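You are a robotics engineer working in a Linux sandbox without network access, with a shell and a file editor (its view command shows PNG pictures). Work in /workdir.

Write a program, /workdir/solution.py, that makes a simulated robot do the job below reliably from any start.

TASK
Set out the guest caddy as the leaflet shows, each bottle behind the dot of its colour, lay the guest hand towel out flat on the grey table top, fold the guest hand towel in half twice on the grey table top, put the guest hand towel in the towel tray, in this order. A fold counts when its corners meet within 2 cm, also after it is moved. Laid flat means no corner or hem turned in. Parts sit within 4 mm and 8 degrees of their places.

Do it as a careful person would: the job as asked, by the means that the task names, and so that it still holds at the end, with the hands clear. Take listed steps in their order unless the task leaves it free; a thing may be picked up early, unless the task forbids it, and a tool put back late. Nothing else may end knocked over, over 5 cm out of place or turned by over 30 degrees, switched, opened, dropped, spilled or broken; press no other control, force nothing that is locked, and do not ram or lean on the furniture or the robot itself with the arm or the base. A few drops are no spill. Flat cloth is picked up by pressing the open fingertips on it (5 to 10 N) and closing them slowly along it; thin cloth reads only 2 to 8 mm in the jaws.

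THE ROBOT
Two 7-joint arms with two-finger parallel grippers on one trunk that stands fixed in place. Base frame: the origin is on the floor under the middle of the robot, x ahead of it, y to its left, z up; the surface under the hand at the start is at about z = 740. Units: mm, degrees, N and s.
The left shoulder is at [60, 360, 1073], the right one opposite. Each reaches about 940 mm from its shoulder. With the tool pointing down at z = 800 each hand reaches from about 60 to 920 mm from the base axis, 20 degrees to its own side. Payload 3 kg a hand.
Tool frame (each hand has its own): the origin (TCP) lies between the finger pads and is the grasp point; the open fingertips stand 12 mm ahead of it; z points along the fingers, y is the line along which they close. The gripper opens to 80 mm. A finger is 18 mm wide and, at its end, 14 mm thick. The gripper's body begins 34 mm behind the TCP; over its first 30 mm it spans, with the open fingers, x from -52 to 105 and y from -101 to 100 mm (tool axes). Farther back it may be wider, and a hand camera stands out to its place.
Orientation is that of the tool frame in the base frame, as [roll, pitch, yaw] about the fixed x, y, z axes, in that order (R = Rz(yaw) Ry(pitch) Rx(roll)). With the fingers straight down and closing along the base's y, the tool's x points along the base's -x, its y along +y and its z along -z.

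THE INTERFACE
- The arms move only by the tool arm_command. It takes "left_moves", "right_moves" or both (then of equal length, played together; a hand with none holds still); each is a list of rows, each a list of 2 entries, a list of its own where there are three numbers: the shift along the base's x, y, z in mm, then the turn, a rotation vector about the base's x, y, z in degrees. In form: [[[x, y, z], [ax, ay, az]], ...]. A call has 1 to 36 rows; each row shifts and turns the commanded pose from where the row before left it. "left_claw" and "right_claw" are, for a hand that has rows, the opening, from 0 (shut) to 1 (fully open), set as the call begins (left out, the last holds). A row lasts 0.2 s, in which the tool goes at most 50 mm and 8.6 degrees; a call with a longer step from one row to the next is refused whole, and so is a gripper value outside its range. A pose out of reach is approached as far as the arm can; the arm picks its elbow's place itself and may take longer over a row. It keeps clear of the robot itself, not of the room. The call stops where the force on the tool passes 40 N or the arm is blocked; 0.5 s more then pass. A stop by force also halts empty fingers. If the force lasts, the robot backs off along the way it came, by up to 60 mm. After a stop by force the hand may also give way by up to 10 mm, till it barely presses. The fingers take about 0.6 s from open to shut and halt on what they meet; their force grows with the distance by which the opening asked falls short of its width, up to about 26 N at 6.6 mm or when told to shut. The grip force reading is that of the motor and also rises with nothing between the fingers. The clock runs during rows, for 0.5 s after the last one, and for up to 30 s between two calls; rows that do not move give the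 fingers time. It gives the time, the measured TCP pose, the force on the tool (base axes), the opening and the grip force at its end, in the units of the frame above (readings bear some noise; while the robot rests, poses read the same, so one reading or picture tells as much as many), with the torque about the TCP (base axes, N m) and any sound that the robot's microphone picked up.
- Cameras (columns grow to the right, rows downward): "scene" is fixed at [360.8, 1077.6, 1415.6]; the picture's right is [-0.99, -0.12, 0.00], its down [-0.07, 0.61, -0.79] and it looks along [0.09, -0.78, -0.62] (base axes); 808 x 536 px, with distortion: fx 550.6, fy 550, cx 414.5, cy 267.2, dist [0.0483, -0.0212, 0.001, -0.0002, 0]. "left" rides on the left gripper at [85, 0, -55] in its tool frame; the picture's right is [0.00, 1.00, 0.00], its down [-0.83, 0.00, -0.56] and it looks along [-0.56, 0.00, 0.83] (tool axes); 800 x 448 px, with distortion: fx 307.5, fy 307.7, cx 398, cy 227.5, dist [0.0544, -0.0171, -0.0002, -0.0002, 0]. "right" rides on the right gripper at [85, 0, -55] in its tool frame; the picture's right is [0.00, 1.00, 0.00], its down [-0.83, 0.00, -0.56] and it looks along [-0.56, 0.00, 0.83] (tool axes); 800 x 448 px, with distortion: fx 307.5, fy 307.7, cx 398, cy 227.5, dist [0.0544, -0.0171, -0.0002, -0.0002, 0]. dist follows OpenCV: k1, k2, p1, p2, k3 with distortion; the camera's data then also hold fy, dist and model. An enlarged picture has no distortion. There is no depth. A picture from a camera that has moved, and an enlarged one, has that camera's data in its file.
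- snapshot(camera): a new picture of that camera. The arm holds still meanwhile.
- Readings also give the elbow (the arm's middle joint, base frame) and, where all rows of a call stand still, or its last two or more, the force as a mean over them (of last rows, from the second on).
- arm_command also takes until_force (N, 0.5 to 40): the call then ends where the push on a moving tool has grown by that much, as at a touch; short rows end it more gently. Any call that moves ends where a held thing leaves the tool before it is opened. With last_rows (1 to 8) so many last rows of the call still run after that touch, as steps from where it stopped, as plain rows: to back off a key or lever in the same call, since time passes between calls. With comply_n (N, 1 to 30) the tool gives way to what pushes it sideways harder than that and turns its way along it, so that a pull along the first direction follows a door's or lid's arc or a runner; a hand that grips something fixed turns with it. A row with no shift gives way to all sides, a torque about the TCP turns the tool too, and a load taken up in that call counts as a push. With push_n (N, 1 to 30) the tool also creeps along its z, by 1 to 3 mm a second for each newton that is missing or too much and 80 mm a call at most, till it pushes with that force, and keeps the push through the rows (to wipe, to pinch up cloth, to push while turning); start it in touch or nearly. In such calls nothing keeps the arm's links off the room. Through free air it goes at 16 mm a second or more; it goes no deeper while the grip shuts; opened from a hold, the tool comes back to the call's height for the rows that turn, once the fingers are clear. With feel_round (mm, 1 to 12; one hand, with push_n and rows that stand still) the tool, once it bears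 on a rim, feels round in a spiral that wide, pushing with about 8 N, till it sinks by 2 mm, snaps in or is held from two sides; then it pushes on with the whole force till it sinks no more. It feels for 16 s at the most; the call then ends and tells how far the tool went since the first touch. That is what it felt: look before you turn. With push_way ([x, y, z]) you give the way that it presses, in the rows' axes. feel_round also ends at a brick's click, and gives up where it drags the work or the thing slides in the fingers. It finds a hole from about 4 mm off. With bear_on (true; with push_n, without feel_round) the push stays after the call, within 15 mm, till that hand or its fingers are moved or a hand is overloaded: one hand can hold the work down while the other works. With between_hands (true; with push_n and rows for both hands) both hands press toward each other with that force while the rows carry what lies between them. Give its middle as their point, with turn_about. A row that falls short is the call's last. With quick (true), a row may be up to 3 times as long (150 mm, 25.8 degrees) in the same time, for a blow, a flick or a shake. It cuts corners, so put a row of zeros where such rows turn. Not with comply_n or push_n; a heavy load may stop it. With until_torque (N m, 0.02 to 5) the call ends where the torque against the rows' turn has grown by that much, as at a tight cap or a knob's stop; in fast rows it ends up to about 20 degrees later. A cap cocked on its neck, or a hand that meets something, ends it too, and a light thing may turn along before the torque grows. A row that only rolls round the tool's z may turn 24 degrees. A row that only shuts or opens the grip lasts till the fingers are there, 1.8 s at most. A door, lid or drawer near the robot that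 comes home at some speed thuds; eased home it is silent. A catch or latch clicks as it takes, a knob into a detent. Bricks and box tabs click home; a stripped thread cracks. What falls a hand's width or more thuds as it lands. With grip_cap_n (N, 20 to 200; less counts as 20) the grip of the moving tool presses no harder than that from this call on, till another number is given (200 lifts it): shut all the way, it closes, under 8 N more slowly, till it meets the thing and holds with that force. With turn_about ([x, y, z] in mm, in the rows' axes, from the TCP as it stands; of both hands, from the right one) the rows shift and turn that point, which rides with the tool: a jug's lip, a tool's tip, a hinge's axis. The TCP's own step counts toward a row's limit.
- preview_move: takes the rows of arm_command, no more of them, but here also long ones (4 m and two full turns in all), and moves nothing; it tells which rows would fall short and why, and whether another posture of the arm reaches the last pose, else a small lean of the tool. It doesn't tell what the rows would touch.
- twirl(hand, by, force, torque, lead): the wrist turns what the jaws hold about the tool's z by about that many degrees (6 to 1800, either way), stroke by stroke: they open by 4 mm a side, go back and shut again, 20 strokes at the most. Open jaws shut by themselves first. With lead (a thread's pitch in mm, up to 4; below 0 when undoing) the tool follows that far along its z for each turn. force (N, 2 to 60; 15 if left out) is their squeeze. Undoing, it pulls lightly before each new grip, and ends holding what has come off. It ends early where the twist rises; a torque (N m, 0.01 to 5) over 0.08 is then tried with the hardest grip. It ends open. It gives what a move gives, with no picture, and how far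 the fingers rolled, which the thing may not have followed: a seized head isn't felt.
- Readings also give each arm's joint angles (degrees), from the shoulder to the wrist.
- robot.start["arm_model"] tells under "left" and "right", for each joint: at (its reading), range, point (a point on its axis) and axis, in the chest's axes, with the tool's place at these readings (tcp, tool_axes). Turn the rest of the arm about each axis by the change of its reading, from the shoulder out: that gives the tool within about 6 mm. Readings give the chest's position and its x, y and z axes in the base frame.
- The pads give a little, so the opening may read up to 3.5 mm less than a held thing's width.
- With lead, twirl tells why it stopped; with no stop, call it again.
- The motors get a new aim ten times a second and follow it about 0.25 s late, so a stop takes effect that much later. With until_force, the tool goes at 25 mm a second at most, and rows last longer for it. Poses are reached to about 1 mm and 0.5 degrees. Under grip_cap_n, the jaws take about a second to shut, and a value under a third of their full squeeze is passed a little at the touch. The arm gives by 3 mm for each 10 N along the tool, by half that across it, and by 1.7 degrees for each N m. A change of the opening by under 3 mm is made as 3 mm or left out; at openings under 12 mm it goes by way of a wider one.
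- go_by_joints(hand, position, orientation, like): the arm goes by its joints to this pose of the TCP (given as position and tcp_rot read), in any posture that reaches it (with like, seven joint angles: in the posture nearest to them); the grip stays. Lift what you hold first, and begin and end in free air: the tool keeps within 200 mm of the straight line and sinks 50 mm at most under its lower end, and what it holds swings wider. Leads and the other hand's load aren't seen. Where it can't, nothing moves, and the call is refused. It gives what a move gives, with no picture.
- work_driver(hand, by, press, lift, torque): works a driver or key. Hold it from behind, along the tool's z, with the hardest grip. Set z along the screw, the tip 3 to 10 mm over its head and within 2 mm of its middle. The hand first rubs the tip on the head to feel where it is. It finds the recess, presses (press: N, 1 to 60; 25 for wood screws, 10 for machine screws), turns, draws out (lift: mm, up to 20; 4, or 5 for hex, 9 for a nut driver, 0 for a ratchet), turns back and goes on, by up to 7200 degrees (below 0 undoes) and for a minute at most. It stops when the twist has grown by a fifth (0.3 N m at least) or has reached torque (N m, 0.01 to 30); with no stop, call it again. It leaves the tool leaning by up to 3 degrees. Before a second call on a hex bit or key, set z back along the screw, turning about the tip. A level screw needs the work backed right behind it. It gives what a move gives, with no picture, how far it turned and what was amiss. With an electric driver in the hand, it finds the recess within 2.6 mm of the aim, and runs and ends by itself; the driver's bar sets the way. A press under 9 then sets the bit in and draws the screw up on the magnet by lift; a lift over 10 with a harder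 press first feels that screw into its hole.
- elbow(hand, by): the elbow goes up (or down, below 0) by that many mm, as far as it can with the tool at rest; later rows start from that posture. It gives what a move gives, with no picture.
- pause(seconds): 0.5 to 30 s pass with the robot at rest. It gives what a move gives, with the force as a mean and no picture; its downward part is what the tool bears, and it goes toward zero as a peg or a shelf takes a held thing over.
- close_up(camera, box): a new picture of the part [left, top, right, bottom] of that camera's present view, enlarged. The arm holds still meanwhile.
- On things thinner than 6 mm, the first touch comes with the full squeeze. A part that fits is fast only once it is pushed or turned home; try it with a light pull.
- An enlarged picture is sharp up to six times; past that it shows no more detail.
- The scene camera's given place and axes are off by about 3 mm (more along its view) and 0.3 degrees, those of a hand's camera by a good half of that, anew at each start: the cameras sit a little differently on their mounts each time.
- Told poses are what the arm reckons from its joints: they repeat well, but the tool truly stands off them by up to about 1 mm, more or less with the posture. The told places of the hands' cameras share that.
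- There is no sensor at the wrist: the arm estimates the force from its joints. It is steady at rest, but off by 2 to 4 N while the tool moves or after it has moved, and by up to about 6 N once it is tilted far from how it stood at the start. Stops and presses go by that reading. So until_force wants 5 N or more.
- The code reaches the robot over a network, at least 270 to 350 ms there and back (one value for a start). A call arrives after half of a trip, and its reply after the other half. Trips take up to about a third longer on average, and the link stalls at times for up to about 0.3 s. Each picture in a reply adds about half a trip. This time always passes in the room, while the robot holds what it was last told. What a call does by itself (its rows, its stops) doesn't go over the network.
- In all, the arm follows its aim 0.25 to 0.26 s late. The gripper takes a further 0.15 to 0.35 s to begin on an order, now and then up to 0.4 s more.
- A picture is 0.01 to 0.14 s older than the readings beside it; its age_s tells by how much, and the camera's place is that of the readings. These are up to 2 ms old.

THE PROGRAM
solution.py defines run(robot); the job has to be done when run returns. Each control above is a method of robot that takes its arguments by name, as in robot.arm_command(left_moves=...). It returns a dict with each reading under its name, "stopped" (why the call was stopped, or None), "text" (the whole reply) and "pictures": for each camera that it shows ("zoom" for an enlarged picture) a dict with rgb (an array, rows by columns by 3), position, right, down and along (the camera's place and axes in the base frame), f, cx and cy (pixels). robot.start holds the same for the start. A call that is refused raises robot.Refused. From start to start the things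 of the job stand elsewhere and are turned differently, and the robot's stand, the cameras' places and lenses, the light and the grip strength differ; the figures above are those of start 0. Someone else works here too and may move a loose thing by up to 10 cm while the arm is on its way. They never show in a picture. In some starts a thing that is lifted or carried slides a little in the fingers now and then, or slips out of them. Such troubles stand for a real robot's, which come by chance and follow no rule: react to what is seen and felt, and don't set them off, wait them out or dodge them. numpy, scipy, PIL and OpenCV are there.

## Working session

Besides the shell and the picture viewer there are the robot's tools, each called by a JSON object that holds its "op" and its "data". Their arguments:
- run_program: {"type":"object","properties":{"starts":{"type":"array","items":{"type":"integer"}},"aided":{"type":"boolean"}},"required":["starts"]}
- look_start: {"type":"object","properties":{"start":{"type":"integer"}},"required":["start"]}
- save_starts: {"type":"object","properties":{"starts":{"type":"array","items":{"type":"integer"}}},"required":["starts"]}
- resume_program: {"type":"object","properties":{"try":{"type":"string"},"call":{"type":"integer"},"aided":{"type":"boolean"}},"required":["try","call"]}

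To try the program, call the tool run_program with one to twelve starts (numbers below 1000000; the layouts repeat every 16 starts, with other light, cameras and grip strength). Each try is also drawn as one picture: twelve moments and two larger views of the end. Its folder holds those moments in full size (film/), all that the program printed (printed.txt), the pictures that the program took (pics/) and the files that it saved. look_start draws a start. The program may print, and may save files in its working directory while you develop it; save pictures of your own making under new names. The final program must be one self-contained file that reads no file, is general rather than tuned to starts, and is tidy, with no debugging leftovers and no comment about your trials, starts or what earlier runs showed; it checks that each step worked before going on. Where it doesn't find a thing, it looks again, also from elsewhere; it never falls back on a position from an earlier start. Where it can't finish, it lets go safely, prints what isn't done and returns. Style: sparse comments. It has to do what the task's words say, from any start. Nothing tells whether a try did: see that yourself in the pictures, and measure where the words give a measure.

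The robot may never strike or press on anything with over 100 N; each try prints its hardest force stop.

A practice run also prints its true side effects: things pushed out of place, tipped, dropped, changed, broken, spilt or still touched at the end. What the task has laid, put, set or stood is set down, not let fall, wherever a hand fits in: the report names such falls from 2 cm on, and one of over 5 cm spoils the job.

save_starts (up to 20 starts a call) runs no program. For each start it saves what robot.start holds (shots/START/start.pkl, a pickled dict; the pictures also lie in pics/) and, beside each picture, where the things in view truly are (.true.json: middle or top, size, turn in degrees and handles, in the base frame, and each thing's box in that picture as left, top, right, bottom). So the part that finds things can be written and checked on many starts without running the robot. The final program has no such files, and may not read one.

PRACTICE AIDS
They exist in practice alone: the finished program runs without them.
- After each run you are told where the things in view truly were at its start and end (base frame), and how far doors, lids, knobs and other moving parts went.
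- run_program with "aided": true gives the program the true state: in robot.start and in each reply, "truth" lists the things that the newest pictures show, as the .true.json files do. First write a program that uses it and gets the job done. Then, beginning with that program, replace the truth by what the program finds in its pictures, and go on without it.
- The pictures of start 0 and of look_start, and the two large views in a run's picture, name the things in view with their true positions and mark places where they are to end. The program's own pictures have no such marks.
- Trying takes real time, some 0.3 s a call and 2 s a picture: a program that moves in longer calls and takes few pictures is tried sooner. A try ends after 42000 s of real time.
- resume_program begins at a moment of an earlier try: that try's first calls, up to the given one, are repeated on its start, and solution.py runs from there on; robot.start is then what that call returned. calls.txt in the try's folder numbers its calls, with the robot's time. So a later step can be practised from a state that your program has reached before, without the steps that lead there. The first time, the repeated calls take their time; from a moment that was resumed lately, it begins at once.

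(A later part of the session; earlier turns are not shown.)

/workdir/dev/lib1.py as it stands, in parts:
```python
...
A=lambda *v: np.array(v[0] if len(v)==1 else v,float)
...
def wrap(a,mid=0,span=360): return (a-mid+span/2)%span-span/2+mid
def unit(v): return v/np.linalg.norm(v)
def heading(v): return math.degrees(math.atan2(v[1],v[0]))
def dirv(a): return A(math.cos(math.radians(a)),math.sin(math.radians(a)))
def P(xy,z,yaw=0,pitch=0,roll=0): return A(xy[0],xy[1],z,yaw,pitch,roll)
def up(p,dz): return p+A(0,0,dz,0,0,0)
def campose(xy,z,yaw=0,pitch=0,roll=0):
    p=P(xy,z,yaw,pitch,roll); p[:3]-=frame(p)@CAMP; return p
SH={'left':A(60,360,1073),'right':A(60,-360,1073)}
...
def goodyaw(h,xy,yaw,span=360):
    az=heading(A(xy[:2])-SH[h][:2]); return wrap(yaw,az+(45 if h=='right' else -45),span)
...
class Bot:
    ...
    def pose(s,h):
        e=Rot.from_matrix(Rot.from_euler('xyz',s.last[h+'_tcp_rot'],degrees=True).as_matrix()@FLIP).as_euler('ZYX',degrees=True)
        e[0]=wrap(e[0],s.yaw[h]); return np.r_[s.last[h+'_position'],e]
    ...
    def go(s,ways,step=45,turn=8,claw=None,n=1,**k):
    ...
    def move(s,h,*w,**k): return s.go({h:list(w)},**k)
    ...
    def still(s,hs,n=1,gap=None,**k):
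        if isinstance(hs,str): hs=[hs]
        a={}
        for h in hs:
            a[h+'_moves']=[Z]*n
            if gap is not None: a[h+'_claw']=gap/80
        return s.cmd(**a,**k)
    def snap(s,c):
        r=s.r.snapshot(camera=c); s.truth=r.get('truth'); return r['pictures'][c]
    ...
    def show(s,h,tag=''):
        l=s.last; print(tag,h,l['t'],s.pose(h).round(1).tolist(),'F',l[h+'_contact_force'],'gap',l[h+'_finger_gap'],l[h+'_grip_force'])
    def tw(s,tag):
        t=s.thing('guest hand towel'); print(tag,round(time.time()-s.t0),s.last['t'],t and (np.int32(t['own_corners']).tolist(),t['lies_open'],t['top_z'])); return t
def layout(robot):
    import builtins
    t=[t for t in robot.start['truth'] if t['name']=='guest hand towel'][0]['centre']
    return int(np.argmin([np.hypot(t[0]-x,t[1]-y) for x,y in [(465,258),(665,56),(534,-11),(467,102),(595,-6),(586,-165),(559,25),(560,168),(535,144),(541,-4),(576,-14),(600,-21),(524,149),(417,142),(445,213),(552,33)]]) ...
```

View /workdir/dev/a.png

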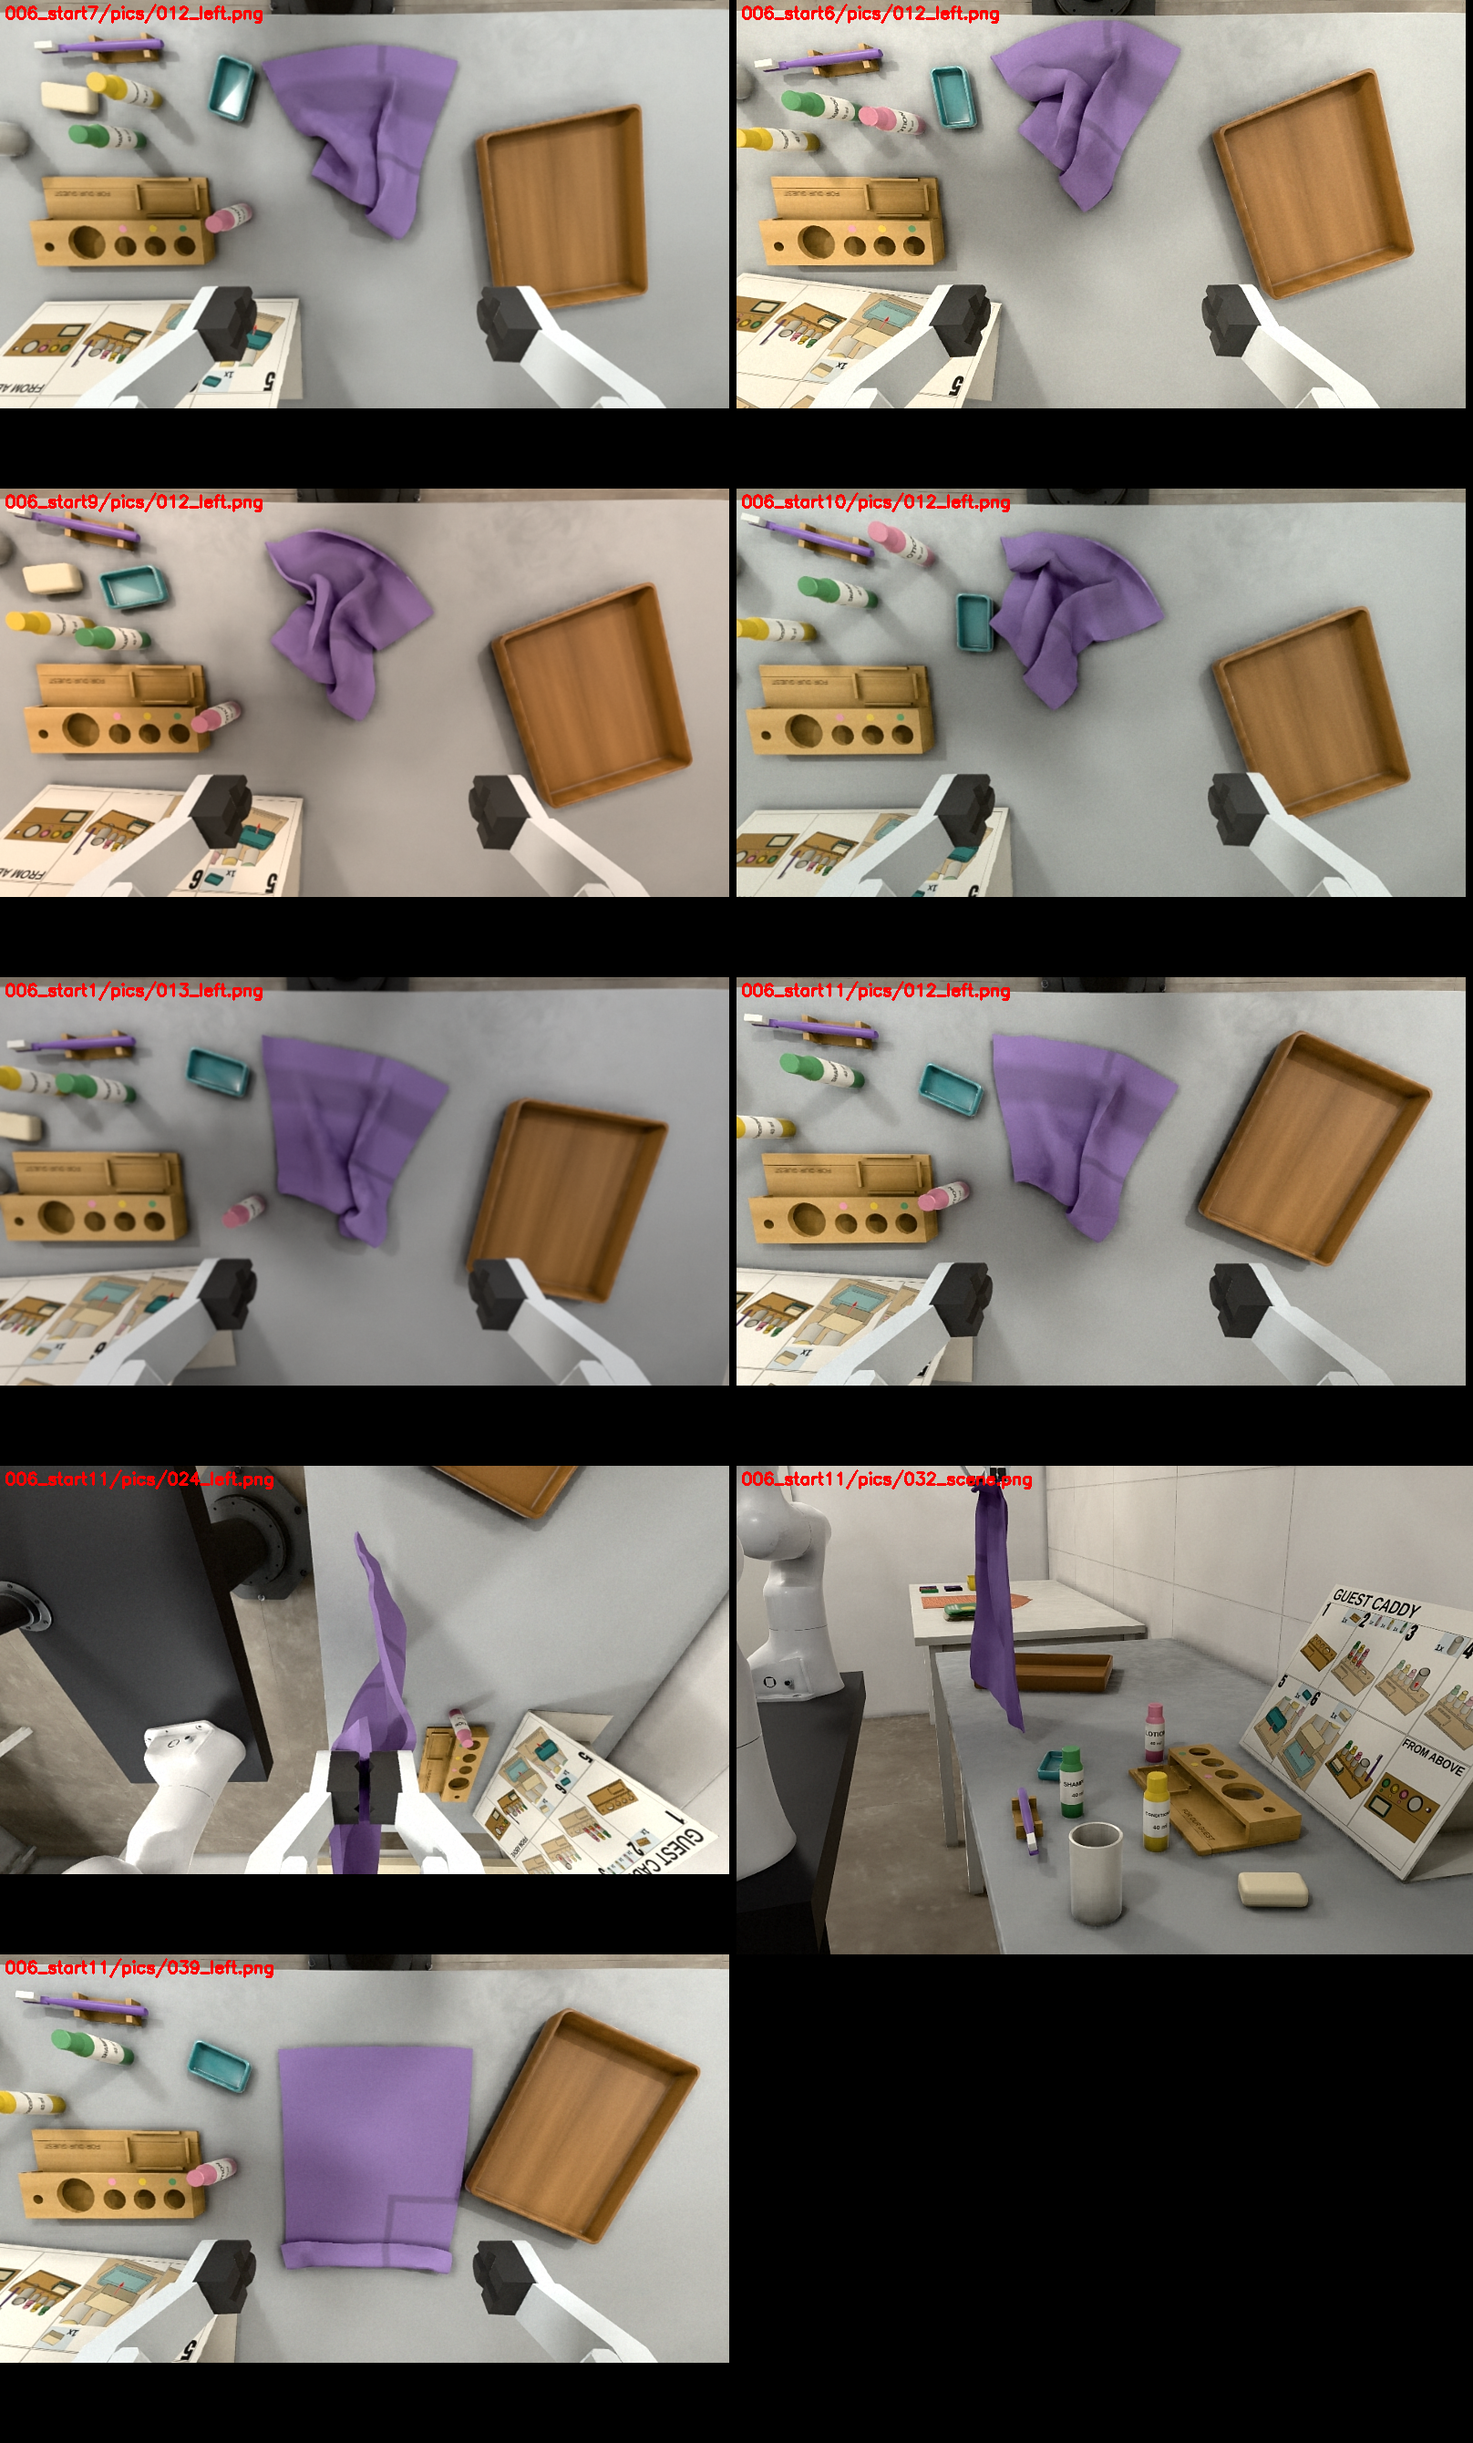

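```bash
cd /workdir; cat >> dev/lib1.py <<'E'
def print(*a):
    with open('log.txt','a') as f: f.write(' '.join(map(str,a))+'\n')
np.set_printoptions(suppress=True,precision=1,linewidth=200)
E
cat > dev/e5.py <<'E'
import random
def pinch(b,h,c,bis,gap=60,inset=25,force=7,mode='plain',across=0):
    p=P(c[:2]+dirv(bis)*inset,761,goodyaw(h,c,bis+across,180 if across else 360))
    b.move(h,up(p,50),p,claw=gap)
    b.still(h,2,push_n=force); z=b.pose(h)[2]
    if mode=='plain': b.still(h,4,gap=0,push_n=force,grip_cap_n=200)
    elif mode=='cap': b.still(h,7,gap=0,push_n=force,grip_cap_n=20)
    elif mode=='step':
        for g in (gap*.7,gap*.4): b.still(h,1,gap=g,push_n=force,grip_cap_n=200)
        b.still(h,3,gap=0,push_n=force)
    elif mode=='nopush': b.still(h,2,gap=0,grip_cap_n=200)
    g=b.last[h+'_finger_gap']
    print('PINCH',h,dict(gap=gap,inset=inset,force=force,mode=mode,across=across),'z',z.round(1),b.pose(h)[2].round(1),'->',g,b.last[h+'_grip_force'],b.last[h+'_contact_force'])
    return g>1,p
def variant():
    return dict(gap=random.choice([45,60,80]),inset=random.choice([18,26,36]),force=random.choice([6,10]),mode=random.choice(['plain','cap','step','cap']))
def run(robot):
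    L=layout(robot); random.seed()
    b=Bot(robot); tab=[t for t in robot.start['truth'] if t['name']=='grey table top'][0]['top']
    t=b.tw('start'); m=A(t['centre'][:2]); C=A(t['own_corners'])[:,:2]
    yc={9:20,6:15,11:-25,1:60,0:200,7:115,10:40}[L]; x0=max(tab[0]-340+30,370)
    look=campose((x0+130,yc),1170,0,22)
    b.go({'left':P((420,480),1050),'right':P((500,-100),950)})
    ok,p=pinch(b,'right',C[3],heading(m-C[3]),40,20,6)
    q=P((x0+50,yc-135),760,45)
    b.move('right',up(p,60),(p+q)/2+A(40,0,110,0,0,0),up(q,50)+A(25,25,0,0,0,0),q,step=30)
    b.move('left',P((x0+120,yc+170),950,-45))
    for k in range(5):
        b.snap('left'); t=b.tw('dragged'); C=A(t['own_corners'])[:,:2]; hem=heading(C[2]-C[3])
        ok,p=pinch(b,'left',C[2],hem-135,**variant())
        if ok: break
        b.move('left',up(p,100),claw=80)
    else: return
    def pair(x,z,w,yaw): return {'left':P((x,yc+w),z,-yaw,0,0),'right':P((x,yc-w),z,yaw,0,0)}
    def path(*ps): return {h:[p[h] for p in ps] for h in ps[0]}
    b.go({h:up(b.pose(h),60) for h in SH})
    xs=min(x0+370,720); w=128
    b.go(path(pair((x0+xs)/2+60,1020,115,60),pair(xs,1160,w,70)),step=35); b.snap('left'); b.tw('up'); b.show('left'); b.show('right')
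    b.go(path(pair(xs-40,1110,w,70),pair(x0+60,800,w,50),pair(x0+10,760,w,45)),step=30)
    b.still(['left','right'],3,gap=40)
    b.go({h:up(b.pose(h),100) for h in SH})
    b.go({'left':look,'right':P((420,yc-400),1000)},claw=80); b.snap('left'); t=b.tw('end')
    if t['lies_open']<.7: return
    for i in (1,2,0,3):
        C=A(t['own_corners'])[:,:2]; h='left'
        if i in(0,3):
            h='right'
            if i==0: b.move('left',P((420,480),1050))
        bis=heading(unit(C[i-1]-C[i])+unit(C[(i+1)%4]-C[i]))
        for k in range(2):
            ok,p=pinch(b,h,C[i],wrap(bis,0,180) if 0 else bis,**variant())
            b.move(h,up(p,40)+np.r_[dirv(bis)*10,0,0,0,0]); b.snap(h); b.tw('lifted'); b.show(h)
            if ok: break
        b.move(h,p); b.still(h,2,gap=40); b.move(h,up(p,130),claw=80); b.snap(h); t=b.tw('released')
E
cat dev/lib1.py dev/e5.py > solution.py
```

```text
(no output)
```

{"op": "run_program", "data": {"starts": [11,27,43,59,6,22,38,54,9,25], "aided": true}}

```text
start 11: the program ran to its end; ended at 134 s after 62 calls; force stops 4, the hardest at 82 N; side effects: none; picture: runs/007_start11/film.png
truly, at the start (base frame, mm): guest shampoo bottle middle [463.0, -386.0, 786.0], turned -68.0 degrees; guest conditioner bottle middle [537.0, -498.0, 786.0], turned 90.0 degrees; guest lotion bottle middle [633.0, -244.0, 786.0], turned -102.0 degrees; guest beaker middle [435.0, -598.0, 783.0], turned -54.0 degrees; guest soap dish middle [478.0, -240.0, 748.0], turned -113.0 degrees; guest soap middle [613.0, -631.0, 751.0], turned 162.0 degrees; guest toothbrush middle [398.0, -417.0, 761.0], turned -5.0 degrees; guest hand towel middle [600.0, -21.0, 762.0], its own corners [[631.0, -82.0, 743.0], [697.0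, -12.0, 743.0], [682.0, 71.0, 743.0], [441.0, 39.0, 752.0]], 29% lying open; grey table top top [688.0, -50.0, 740.0], turned -90.0 degrees; towel tray top [575.0, 299.0, 746.0], turned -113.0 degrees; guest caddy middle [642.0, -410.0, 757.0], turned -90.0 degrees; toothbrush rest middle [401.0, -393.0, 749.0], turned -95.0 degrees; towel tray middle [575.0, 299.0, 757.0], turned -113.0 degrees; caddy leaflet middle [870.0, -447.0, 873.0], turned -94.0 degrees
truly, at the end (base frame, mm): guest shampoo bottle middle [463.0, -386.0, 786.0], turned -68.0 degrees; guest conditioner bottle middle [537.0, -498.0, 786.0], turned 90.0 degrees; guest lotion bottle middle [633.0, -244.0, 786.0], turned -102.0 degrees; guest beaker middle [435.0, -598.0, 783.0], turned -54.0 degrees; guest soap dish middle [478.0, -240.0, 748.0], turned -113.0 degrees; guest soap middle [613.0, -631.0, 751.0], turned 162.0 degrees; guest toothbrush middle [398.0, -417.0, 761.0], turned -5.0 degrees; guest hand towel middle [537.0, -5.0, 745.0], its own corners [[720.0, -137.0, 751.0], [701.0, 146.0, 744.0], [353.0, 126.0, 743.0], [363.0, -160.0, 743.0]], 82% lying open; grey table top top [688.0, -50.0, 740.0], turned -90.0 degrees; towel tray top [580.0, 304.0, 746.0], turned -111.0 degrees; toothbrush rest middle [401.0, -393.0, 749.0], turned -95.0 degrees; towel tray middle [580.0, 304.0, 757.0], turned -111.0 degrees; guest caddy middle [642.0, -410.0, 757.0], turned -90.0 degrees

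start 27: the program ran to its end; ended at 155 s after 71 calls; force stops 1, the hardest at 58 N; side effects: none; picture: runs/007_start27/film.png
truly, at the start (base frame, mm): guest shampoo bottle middle [463.0, -386.0, 786.0], turned -68.0 degrees; guest conditioner bottle middle [537.0, -498.0, 786.0], turned 90.0 degrees; guest lotion bottle middle [633.0, -244.0, 786.0], turned -102.0 degrees; guest beaker middle [435.0, -598.0, 783.0], turned -54.0 degrees; guest soap dish middle [478.0, -240.0, 748.0], turned -113.0 degrees; guest soap middle [613.0, -631.0, 751.0], turned 162.0 degrees; guest toothbrush middle [398.0, -417.0, 761.0], turned -5.0 degrees; guest hand towel middle [600.0, -21.0, 762.0], its own corners [[631.0, -82.0, 743.0], [697.0, -12.0, 743.0], [682.0, 71.0, 743.0], [441.0, 39.0, 752.0]], 29% lying open; grey table top top [688.0, -50.0, 740.0], turned -90.0 degrees; towel tray top [575.0, 299.0, 746.0], turned -113.0 degrees; towel tray middle [575.0, 299.0, 757.0], turned -113.0 degrees; toothbrush rest middle [401.0, -393.0, 749.0], turned -95.0 degrees; guest caddy middle [642.0, -410.0, 757.0], turned -90.0 degrees
truly, at the end (base frame, mm): guest shampoo bottle middle [463.0, -386.0, 786.0], turned -68.0 degrees; guest conditioner bottle middle [537.0, -498.0, 786.0], turned 90.0 degrees; guest lotion bottle middle [633.0, -244.0, 786.0], turned -102.0 degrees; guest beaker middle [435.0, -598.0, 783.0], turned -54.0 degrees; guest soap dish middle [478.0, -240.0, 748.0], turned -113.0 degrees; guest soap middle [613.0, -631.0, 751.0], turned 162.0 degrees; guest toothbrush middle [398.0, -417.0, 761.0], turned -5.0 degrees; guest hand towel middle [549.0, -25.0, 746.0], its own corners [[717.0, -151.0, 743.0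], [709.0, 105.0, 745.0], [365.0, 124.0, 743.0], [361.0, -160.0, 744.0]], 78% lying open; grey table top top [688.0, -50.0, 740.0], turned -90.0 degrees; towel tray top [600.0, 279.0, 746.0], turned -112.0 degrees; toothbrush rest middle [401.0, -393.0, 749.0], turned -95.0 degrees; guest caddy middle [642.0, -410.0, 757.0], turned -90.0 degrees; towel tray middle [600.0, 279.0, 757.0], turned -112.0 degrees

start 43: the program ran to its end; ended at 138 s after 69 calls; force stops 2, the hardest at 71 N; side effects: none; picture: runs/007_start43/film.png
truly, at the start (base frame, mm): guest shampoo bottle middle [463.0, -386.0, 786.0], turned -68.0 degrees; guest conditioner bottle middle [537.0, -498.0, 786.0], turned 90.0 degrees; guest lotion bottle middle [633.0, -244.0, 786.0], turned -102.0 degrees; guest beaker middle [435.0, -598.0, 783.0], turned -54.0 degrees; guest soap dish middle [478.0, -240.0, 748.0], turned -113.0 degrees; guest soap middle [613.0, -631.0, 751.0], turned 162.0 degrees; guest toothbrush middle [398.0, -417.0, 761.0], turned -5.0 degrees; guest hand towel middle [600.0, -21.0, 762.0], its own corners [[631.0, -82.0, 743.0], [697.0, -12.0, 743.0], [682.0, 71.0, 743.0], [441.0, 39.0, 752.0]], 29% lying open; grey table top top [688.0, -50.0, 740.0], turned -90.0 degrees; towel tray top [575.0, 299.0, 746.0], turned -113.0 degrees; toothbrush rest middle [401.0, -393.0, 749.0], turned -95.0 degrees; towel tray middle [575.0, 299.0, 757.0], turned -113.0 degrees; guest caddy middle [642.0, -410.0, 757.0], turned -90.0 degrees
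truly, at the end (base frame, mm): guest shampoo bottle middle [463.0, -386.0, 786.0], turned -68.0 degrees; guest lotion bottle middle [633.0, -244.0, 786.0], turned -102.0 degrees; guest beaker middle [435.0, -598.0, 783.0], turned -54.0 degrees; guest soap dish middle [478.0, -240.0, 748.0], turned -113.0 degrees; guest soap middle [613.0, -631.0, 751.0], turned 162.0 degrees; guest toothbrush middle [398.0, -417.0, 761.0], turned -5.0 degrees; guest hand towel middle [544.0, -20.0, 745.0], its own corners [[739.0, -170.0, 743.0], [731.0, 128.0, 743.0], [348.0, 112.0, 746.0], [358.0, -157.0, 765.0]], 89% lying open; grey table top top [688.0, -50.0, 740.0], turned -90.0 degrees; towel tray top [600.0, 289.0, 746.0], turned -112.0 degrees; toothbrush rest middle [401.0, -393.0, 749.0], turned -95.0 degrees; towel tray middle [600.0, 289.0, 757.0], turned -112.0 degrees; guest caddy middle [642.0, -410.0, 757.0], turned -90.0 degrees

start 59: the program ran to its end; ended at 139 s after 64 calls; force stops 0; side effects: none; picture: runs/007_start59/film.png
truly, at the start (base frame, mm): guest shampoo bottle middle [463.0, -386.0, 786.0], turned -68.0 degrees; guest conditioner bottle middle [537.0, -498.0, 786.0], turned 90.0 degrees; guest lotion bottle middle [633.0, -244.0, 786.0], turned -102.0 degrees; guest beaker middle [435.0, -598.0, 783.0], turned -54.0 degrees; guest soap dish middle [478.0, -240.0, 748.0], turned -113.0 degrees; guest soap middle [613.0, -631.0, 751.0], turned 162.0 degrees; guest toothbrush middle [398.0, -417.0, 761.0], turned -5.0 degrees; guest hand towel middle [600.0, -21.0, 762.0], its own corners [[631.0, -81.0, 743.0], [697.0, -11.0, 743.0], [682.0, 72.0, 743.0], [441.0, 40.0, 752.0]], 29% lying open; grey table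 top top [688.0, -50.0, 740.0], turned -90.0 degrees; towel tray top [575.0, 300.0, 746.0], turned -113.0 degrees; toothbrush rest middle [401.0, -393.0, 749.0], turned -95.0 degrees; guest caddy middle [642.0, -410.0, 757.0], turned -90.0 degrees
truly, at the end (base frame, mm): guest shampoo bottle middle [463.0, -386.0, 786.0], turned -68.0 degrees; guest conditioner bottle middle [537.0, -498.0, 786.0], turned 90.0 degrees; guest lotion bottle middle [633.0, -244.0, 786.0], turned -102.0 degrees; guest beaker middle [435.0, -598.0, 783.0], turned -54.0 degrees; guest soap dish middle [478.0, -240.0, 748.0], turned -113.0 degrees; guest soap middle [613.0, -631.0, 751.0], turned 162.0 degrees; guest toothbrush middle [398.0, -417.0, 761.0], turned -5.0 degrees; guest hand towel middle [539.0, -32.0, 746.0], its own corners [[705.0, -164.0, 769.0], [717.0, 96.0, 743.0], [361.0, 108.0, 745.0], [354.0, -171.0, 743.0]], 76% lying open; grey table top top [688.0, -50.0, 740.0], turned -90.0 degrees; towel tray top [575.0, 300.0, 746.0], turned -113.0 degrees; toothbrush rest middle [401.0, -393.0, 749.0], turned -95.0 degrees; towel tray middle [575.0, 300.0, 757.0], turned -113.0 degrees; guest caddy middle [642.0, -410.0, 757.0], turned -90.0 degrees

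start 6: the program ran to its end; ended at 46 s after 18 calls; force stops 0; side effects: none; picture: runs/007_start6/film.png
truly, at the start (base frame, mm): guest shampoo bottle middle [527.0, -347.0, 786.0], turned -116.0 degrees; guest conditioner bottle middle [572.0, -422.0, 786.0], turned -62.0 degrees; guest lotion bottle middle [544.0, -259.0, 786.0], turned -116.0 degrees; guest beaker middle [485.0, -512.0, 783.0], turned -132.0 degrees; guest soap dish middle [505.0, -194.0, 748.0], turned -174.0 degrees; guest soap middle [613.0, -581.0, 751.0], turned -149.0 degrees; guest toothbrush middle [460.0, -369.0, 761.0], turned 8.0 degrees; guest hand towel middle [559.0, 25.0, 762.0], its own corners [[569.0, -43.0, 743.0], [658.0, 7.0, 743.0], [660.0, 98.0, 743.0], [413.0, 118.0, 752.0]], 30% lying open; grey table top top [738.0, 0.0, 740.0], turned -90.0 degrees; towel tray top [644.0, 352.0, 746.0], turned -68.0 degrees; toothbrush rest middle [458.0, -345.0, 749.0], turned -82.0 degrees; guest caddy middle [692.0, -360.0, 757.0], turned -90.0 degrees; towel tray middle [644.0, 352.0, 757.0], turned -68.0 degrees
truly, at the end (base frame, mm): guest shampoo bottle middle [527.0, -347.0, 786.0], turned -116.0 degrees; guest conditioner bottle middle [572.0, -422.0, 786.0], turned -62.0 degrees; guest lotion bottle middle [544.0, -259.0, 786.0], turned -116.0 degrees; guest beaker middle [485.0, -512.0, 783.0], turned -132.0 degrees; guest soap dish middle [505.0, -194.0, 748.0], turned -174.0 degrees; guest soap middle [613.0, -581.0, 751.0], turned -149.0 degrees; guest toothbrush middle [460.0, -369.0, 761.0], turned 8.0 degrees; guest hand towel middle [573.0, 33.0, 746.0], its own corners [[719.0, -98.0, 743.0], [666.0, 194.0, 743.0], [404.0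, 162.0, 743.0], [421.0, -123.0, 754.0]], 68% lying open; grey table top top [738.0, 0.0, 740.0], turned -90.0 degrees; towel tray top [644.0, 352.0, 746.0], turned -68.0 degrees; toothbrush rest middle [458.0, -345.0, 749.0], turned -82.0 degrees; guest caddy middle [692.0, -360.0, 757.0], turned -90.0 degrees

start 22: the program ran to its end; ended at 145 s after 64 calls; force stops 0; side effects: none; picture: runs/007_start22/film.png
truly, at the start (base frame, mm): guest shampoo bottle middle [527.0, -347.0, 786.0], turned -116.0 degrees; guest conditioner bottle middle [572.0, -422.0, 786.0], turned -62.0 degrees; guest lotion bottle middle [544.0, -259.0, 786.0], turned -116.0 degrees; guest beaker middle [485.0, -512.0, 783.0], turned -132.0 degrees; guest soap dish middle [505.0, -194.0, 748.0], turned -174.0 degrees; guest soap middle [613.0, -581.0, 751.0], turned -149.0 degrees; guest toothbrush middle [460.0, -369.0, 761.0], turned 8.0 degrees; guest hand towel middle [559.0, 25.0, 762.0], its own corners [[569.0, -43.0, 743.0], [658.0, 7.0, 743.0], [660.0, 98.0, 743.0], [413.0, 118.0, 752.0]], 30% lying open; grey table top top [738.0, 0.0, 740.0], turned -90.0 degrees; towel tray top [644.0, 352.0, 746.0], turned -68.0 degrees; toothbrush rest middle [458.0, -345.0, 749.0], turned -82.0 degrees; guest caddy middle [692.0, -360.0, 757.0], turned -90.0 degrees; towel tray middle [644.0, 352.0, 757.0], turned -68.0 degrees; caddy leaflet middle [907.0, -366.0, 873.0], turned -98.0 degrees
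truly, at the end (base frame, mm): guest conditioner bottle middle [572.0, -422.0, 786.0], turned -62.0 degrees; guest lotion bottle middle [544.0, -259.0, 786.0], turned -116.0 degrees; guest beaker middle [485.0, -512.0, 783.0], turned -132.0 degrees; guest soap dish middle [505.0, -194.0, 748.0], turned -174.0 degrees; guest toothbrush middle [460.0, -369.0, 761.0], turned 8.0 degrees; guest hand towel middle [576.0, 35.0, 746.0], its own corners [[663.0, -110.0, 743.0], [683.0, 180.0, 743.0], [391.0, 174.0, 756.0], [398.0, -102.0, 743.0]], 77% lying open; grey table top top [738.0, 0.0, 740.0], turned -90.0 degrees; towel tray top [644.0, 352.0, 746.0], turned -68.0 degrees; toothbrush rest middle [458.0, -345.0, 749.0], turned -82.0 degrees; towel tray middle [644.0, 352.0, 757.0], turned -68.0 degrees; guest caddy middle [692.0, -360.0, 757.0], turned -90.0 degrees

start 38: the program ran to its end; ended at 140 s after 62 calls; force stops 0; side effects: none; picture: runs/007_start38/film.png
truly, at the start (base frame, mm): guest shampoo bottle middle [527.0, -348.0, 786.0], turned -116.0 degrees; guest conditioner bottle middle [572.0, -422.0, 786.0], turned -62.0 degrees; guest lotion bottle middle [544.0, -259.0, 786.0], turned -116.0 degrees; guest beaker middle [485.0, -512.0, 783.0], turned -132.0 degrees; guest soap dish middle [505.0, -194.0, 748.0], turned -174.0 degrees; guest soap middle [613.0, -581.0, 751.0], turned -149.0 degrees; guest toothbrush middle [459.0, -369.0, 761.0], turned 8.0 degrees; guest hand towel middle [559.0, 25.0, 762.0], its own corners [[569.0, -44.0, 743.0], [658.0, 7.0, 743.0], [660.0, 98.0, 743.0], [413.0, 118.0, 752.0]], 30% lying open; grey table top top [738.0, 0.0, 740.0], turned -90.0 degrees; towel tray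 top [644.0, 351.0, 746.0], turned -68.0 degrees; toothbrush rest middle [457.0, -345.0, 749.0], turned -82.0 degrees; towel tray middle [644.0, 351.0, 757.0], turned -68.0 degrees; guest caddy middle [692.0, -360.0, 757.0], turned -90.0 degrees
truly, at the end (base frame, mm): guest shampoo bottle middle [527.0, -348.0, 786.0], turned -116.0 degrees; guest conditioner bottle middle [572.0, -422.0, 786.0], turned -62.0 degrees; guest lotion bottle middle [544.0, -259.0, 786.0], turned -116.0 degrees; guest beaker middle [485.0, -512.0, 783.0], turned -132.0 degrees; guest soap dish middle [505.0, -194.0, 748.0], turned -174.0 degrees; guest soap middle [613.0, -581.0, 751.0], turned -149.0 degrees; guest toothbrush middle [459.0, -369.0, 761.0], turned 8.0 degrees; guest hand towel middle [583.0, 29.0, 745.0], its own corners [[748.0, -99.0, 747.0], [703.0, 188.0, 743.0], [393.0, 158.0, 746.0], [410.0, -128.0, 748.0]], 76% lying open; grey table top top [738.0, 0.0, 740.0], turned -90.0 degrees; towel tray top [644.0, 351.0, 746.0], turned -68.0 degrees; toothbrush rest middle [457.0, -345.0, 749.0], turned -82.0 degrees; guest caddy middle [692.0, -360.0, 757.0], turned -90.0 degrees; towel tray middle [644.0, 351.0, 757.0], turned -68.0 degrees

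start 54: the program ran to its end; ended at 127 s after 59 calls; force stops 0; side effects: none; picture: runs/007_start54/film.png
truly, at the start (base frame, mm): guest shampoo bottle middle [527.0, -348.0, 786.0], turned -116.0 degrees; guest conditioner bottle middle [572.0, -422.0, 786.0], turned -62.0 degrees; guest lotion bottle middle [544.0, -259.0, 786.0], turned -116.0 degrees; guest beaker middle [485.0, -512.0, 783.0], turned -132.0 degrees; guest soap dish middle [505.0, -194.0, 748.0], turned -174.0 degrees; guest soap middle [613.0, -581.0, 751.0], turned -149.0 degrees; guest toothbrush middle [459.0, -369.0, 761.0], turned 8.0 degrees; guest hand towel middle [559.0, 25.0, 762.0], its own corners [[569.0, -44.0, 743.0], [658.0, 7.0, 743.0], [660.0, 98.0, 743.0], [413.0, 118.0, 752.0]], 30% lying open; grey table top top [738.0, 0.0, 740.0], turned -90.0 degrees; towel tray top [644.0, 351.0, 746.0], turned -68.0 degrees; guest caddy middle [692.0, -360.0, 757.0], turned -90.0 degrees; towel tray middle [644.0, 351.0, 757.0], turned -68.0 degrees; toothbrush rest middle [457.0, -345.0, 749.0], turned -82.0 degrees; caddy leaflet middle [907.0, -366.0, 873.0], turned -98.0 degrees
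truly, at the end (base frame, mm): guest shampoo bottle middle [527.0, -348.0, 786.0], turned -116.0 degrees; guest conditioner bottle middle [572.0, -422.0, 786.0], turned -62.0 degrees; guest lotion bottle middle [544.0, -259.0, 786.0], turned -116.0 degrees; guest beaker middle [485.0, -512.0, 783.0], turned -132.0 degrees; guest soap dish middle [505.0, -194.0, 748.0], turned -174.0 degrees; guest soap middle [613.0, -581.0, 751.0], turned -149.0 degrees; guest toothbrush middle [459.0, -369.0, 761.0], turned 8.0 degrees; guest hand towel middle [580.0, 21.0, 747.0], its own corners [[737.0, -108.0, 757.0], [738.0, 173.0, 746.0], [397.0, 145.0, 743.0], [414.0, -137.0, 745.0]], 75% lying open; grey table top top [738.0, 0.0, 740.0], turned -90.0 degrees; towel tray top [644.0, 351.0, 746.0], turned -68.0 degrees; toothbrush rest middle [457.0, -345.0, 749.0], turned -82.0 degrees; guest caddy middle [692.0, -360.0, 757.0], turned -90.0 degrees; towel tray middle [644.0, 351.0, 757.0], turned -68.0 degrees

start 9: the program ran to its end; ended at 145 s after 69 calls; force stops 1, the hardest at 49 N; side effects: none; picture: runs/007_start9/film.png
truly, at the start (base frame, mm): guest shampoo bottle middle [537.0, -326.0, 786.0], turned -88.0 degrees; guest conditioner bottle middle [518.0, -406.0, 786.0], turned -104.0 degrees; guest lotion bottle middle [649.0, -196.0, 786.0], turned -76.0 degrees; guest beaker middle [404.0, -519.0, 783.0], turned -141.0 degrees; guest soap dish middle [461.0, -320.0, 748.0], turned -79.0 degrees; guest soap middle [451.0, -432.0, 751.0], turned -84.0 degrees; guest toothbrush middle [380.0, -380.0, 761.0], turned -10.0 degrees; guest hand towel middle [541.0, -4.0, 762.0], its own corners [[577.0, -67.0, 743.0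], [646.0, 13.0, 743.0], [619.0, 90.0, 743.0], [368.0, 39.0, 750.0]], 31% lying open; grey table top top [688.0, 0.0, 740.0], turned -90.0 degrees; towel tray top [629.0, 373.0, 746.0], turned -69.0 degrees; guest caddy middle [642.0, -360.0, 757.0], turned -90.0 degrees; toothbrush rest middle [386.0, -357.0, 749.0], turned -100.0 degrees; towel tray middle [629.0, 373.0, 757.0], turned -69.0 degrees; caddy leaflet middle [885.0, -298.0, 873.0], turned -94.0 degrees
truly, at the end (base frame, mm): guest shampoo bottle middle [537.0, -326.0, 786.0], turned -88.0 degrees; guest conditioner bottle middle [518.0, -406.0, 786.0], turned -104.0 degrees; guest lotion bottle middle [649.0, -196.0, 786.0], turned -76.0 degrees; guest beaker middle [404.0, -519.0, 783.0], turned -141.0 degrees; guest soap dish middle [461.0, -320.0, 748.0], turned -79.0 degrees; guest soap middle [451.0, -432.0, 751.0], turned -84.0 degrees; guest toothbrush middle [380.0, -380.0, 761.0], turned -10.0 degrees; guest hand towel middle [550.0, 27.0, 746.0], its own corners [[662.0, -122.0, 750.0], [752.0, 157.0, 743.0], [350.0, 155.0, 743.0], [373.0, -131.0, 750.0]], 82% lying open; grey table top top [688.0, 0.0, 740.0], turned -90.0 degrees; toothbrush rest middle [386.0, -357.0, 749.0], turned -100.0 degrees; towel tray middle [629.0, 373.0, 757.0], turned -69.0 degrees; guest caddy middle [642.0, -360.0, 757.0], turned -90.0 degrees

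start 25: the program ran to its end; ended at 145 s after 69 calls; force stops 0; side effects: none; picture: runs/007_start25/film.png
truly, at the start (base frame, mm): guest shampoo bottle middle [537.0, -326.0, 786.0], turned -88.0 degrees; guest conditioner bottle middle [518.0, -406.0, 786.0], turned -104.0 degrees; guest lotion bottle middle [649.0, -196.0, 786.0], turned -76.0 degrees; guest beaker middle [404.0, -519.0, 783.0], turned -141.0 degrees; guest soap dish middle [461.0, -320.0, 748.0], turned -79.0 degrees; guest soap middle [451.0, -432.0, 751.0], turned -84.0 degrees; guest toothbrush middle [380.0, -380.0, 761.0], turned -10.0 degrees; guest hand towel middle [541.0, -4.0, 762.0], its own corners [[577.0, -67.0, 743.0], [646.0, 13.0, 743.0], [619.0, 90.0, 743.0], [368.0, 39.0, 750.0]], 31% lying open; grey table top top [688.0, 0.0, 740.0], turned -90.0 degrees; towel tray top [629.0, 373.0, 746.0], turned -69.0 degrees; toothbrush rest middle [386.0, -357.0, 749.0], turned -100.0 degrees; guest caddy middle [642.0, -360.0, 757.0], turned -90.0 degrees; towel tray middle [629.0, 373.0, 757.0], turned -69.0 degrees
truly, at the end (base frame, mm): guest shampoo bottle middle [537.0, -326.0, 786.0], turned -88.0 degrees; guest conditioner bottle middle [518.0, -406.0, 786.0], turned -104.0 degrees; guest lotion bottle middle [649.0, -196.0, 786.0], turned -76.0 degrees; guest beaker middle [404.0, -519.0, 783.0], turned -141.0 degrees; guest soap dish middle [461.0, -320.0, 748.0], turned -79.0 degrees; guest soap middle [451.0, -432.0, 751.0], turned -84.0 degrees; guest toothbrush middle [380.0, -380.0, 761.0], turned -10.0 degrees; guest hand towel middle [554.0, 22.0, 744.0], its own corners [[774.0, -75.0, 757.0], [730.0, 202.0, 743.0],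 [329.0, 117.0, 747.0], [386.0, -161.0, 749.0]], 93% lying open; grey table top top [688.0, 0.0, 740.0], turned -90.0 degrees; toothbrush rest middle [386.0, -357.0, 749.0], turned -100.0 degrees; guest caddy middle [642.0, -360.0, 757.0], turned -90.0 degrees; towel tray middle [629.0, 373.0, 757.0], turned -69.0 degrees
```

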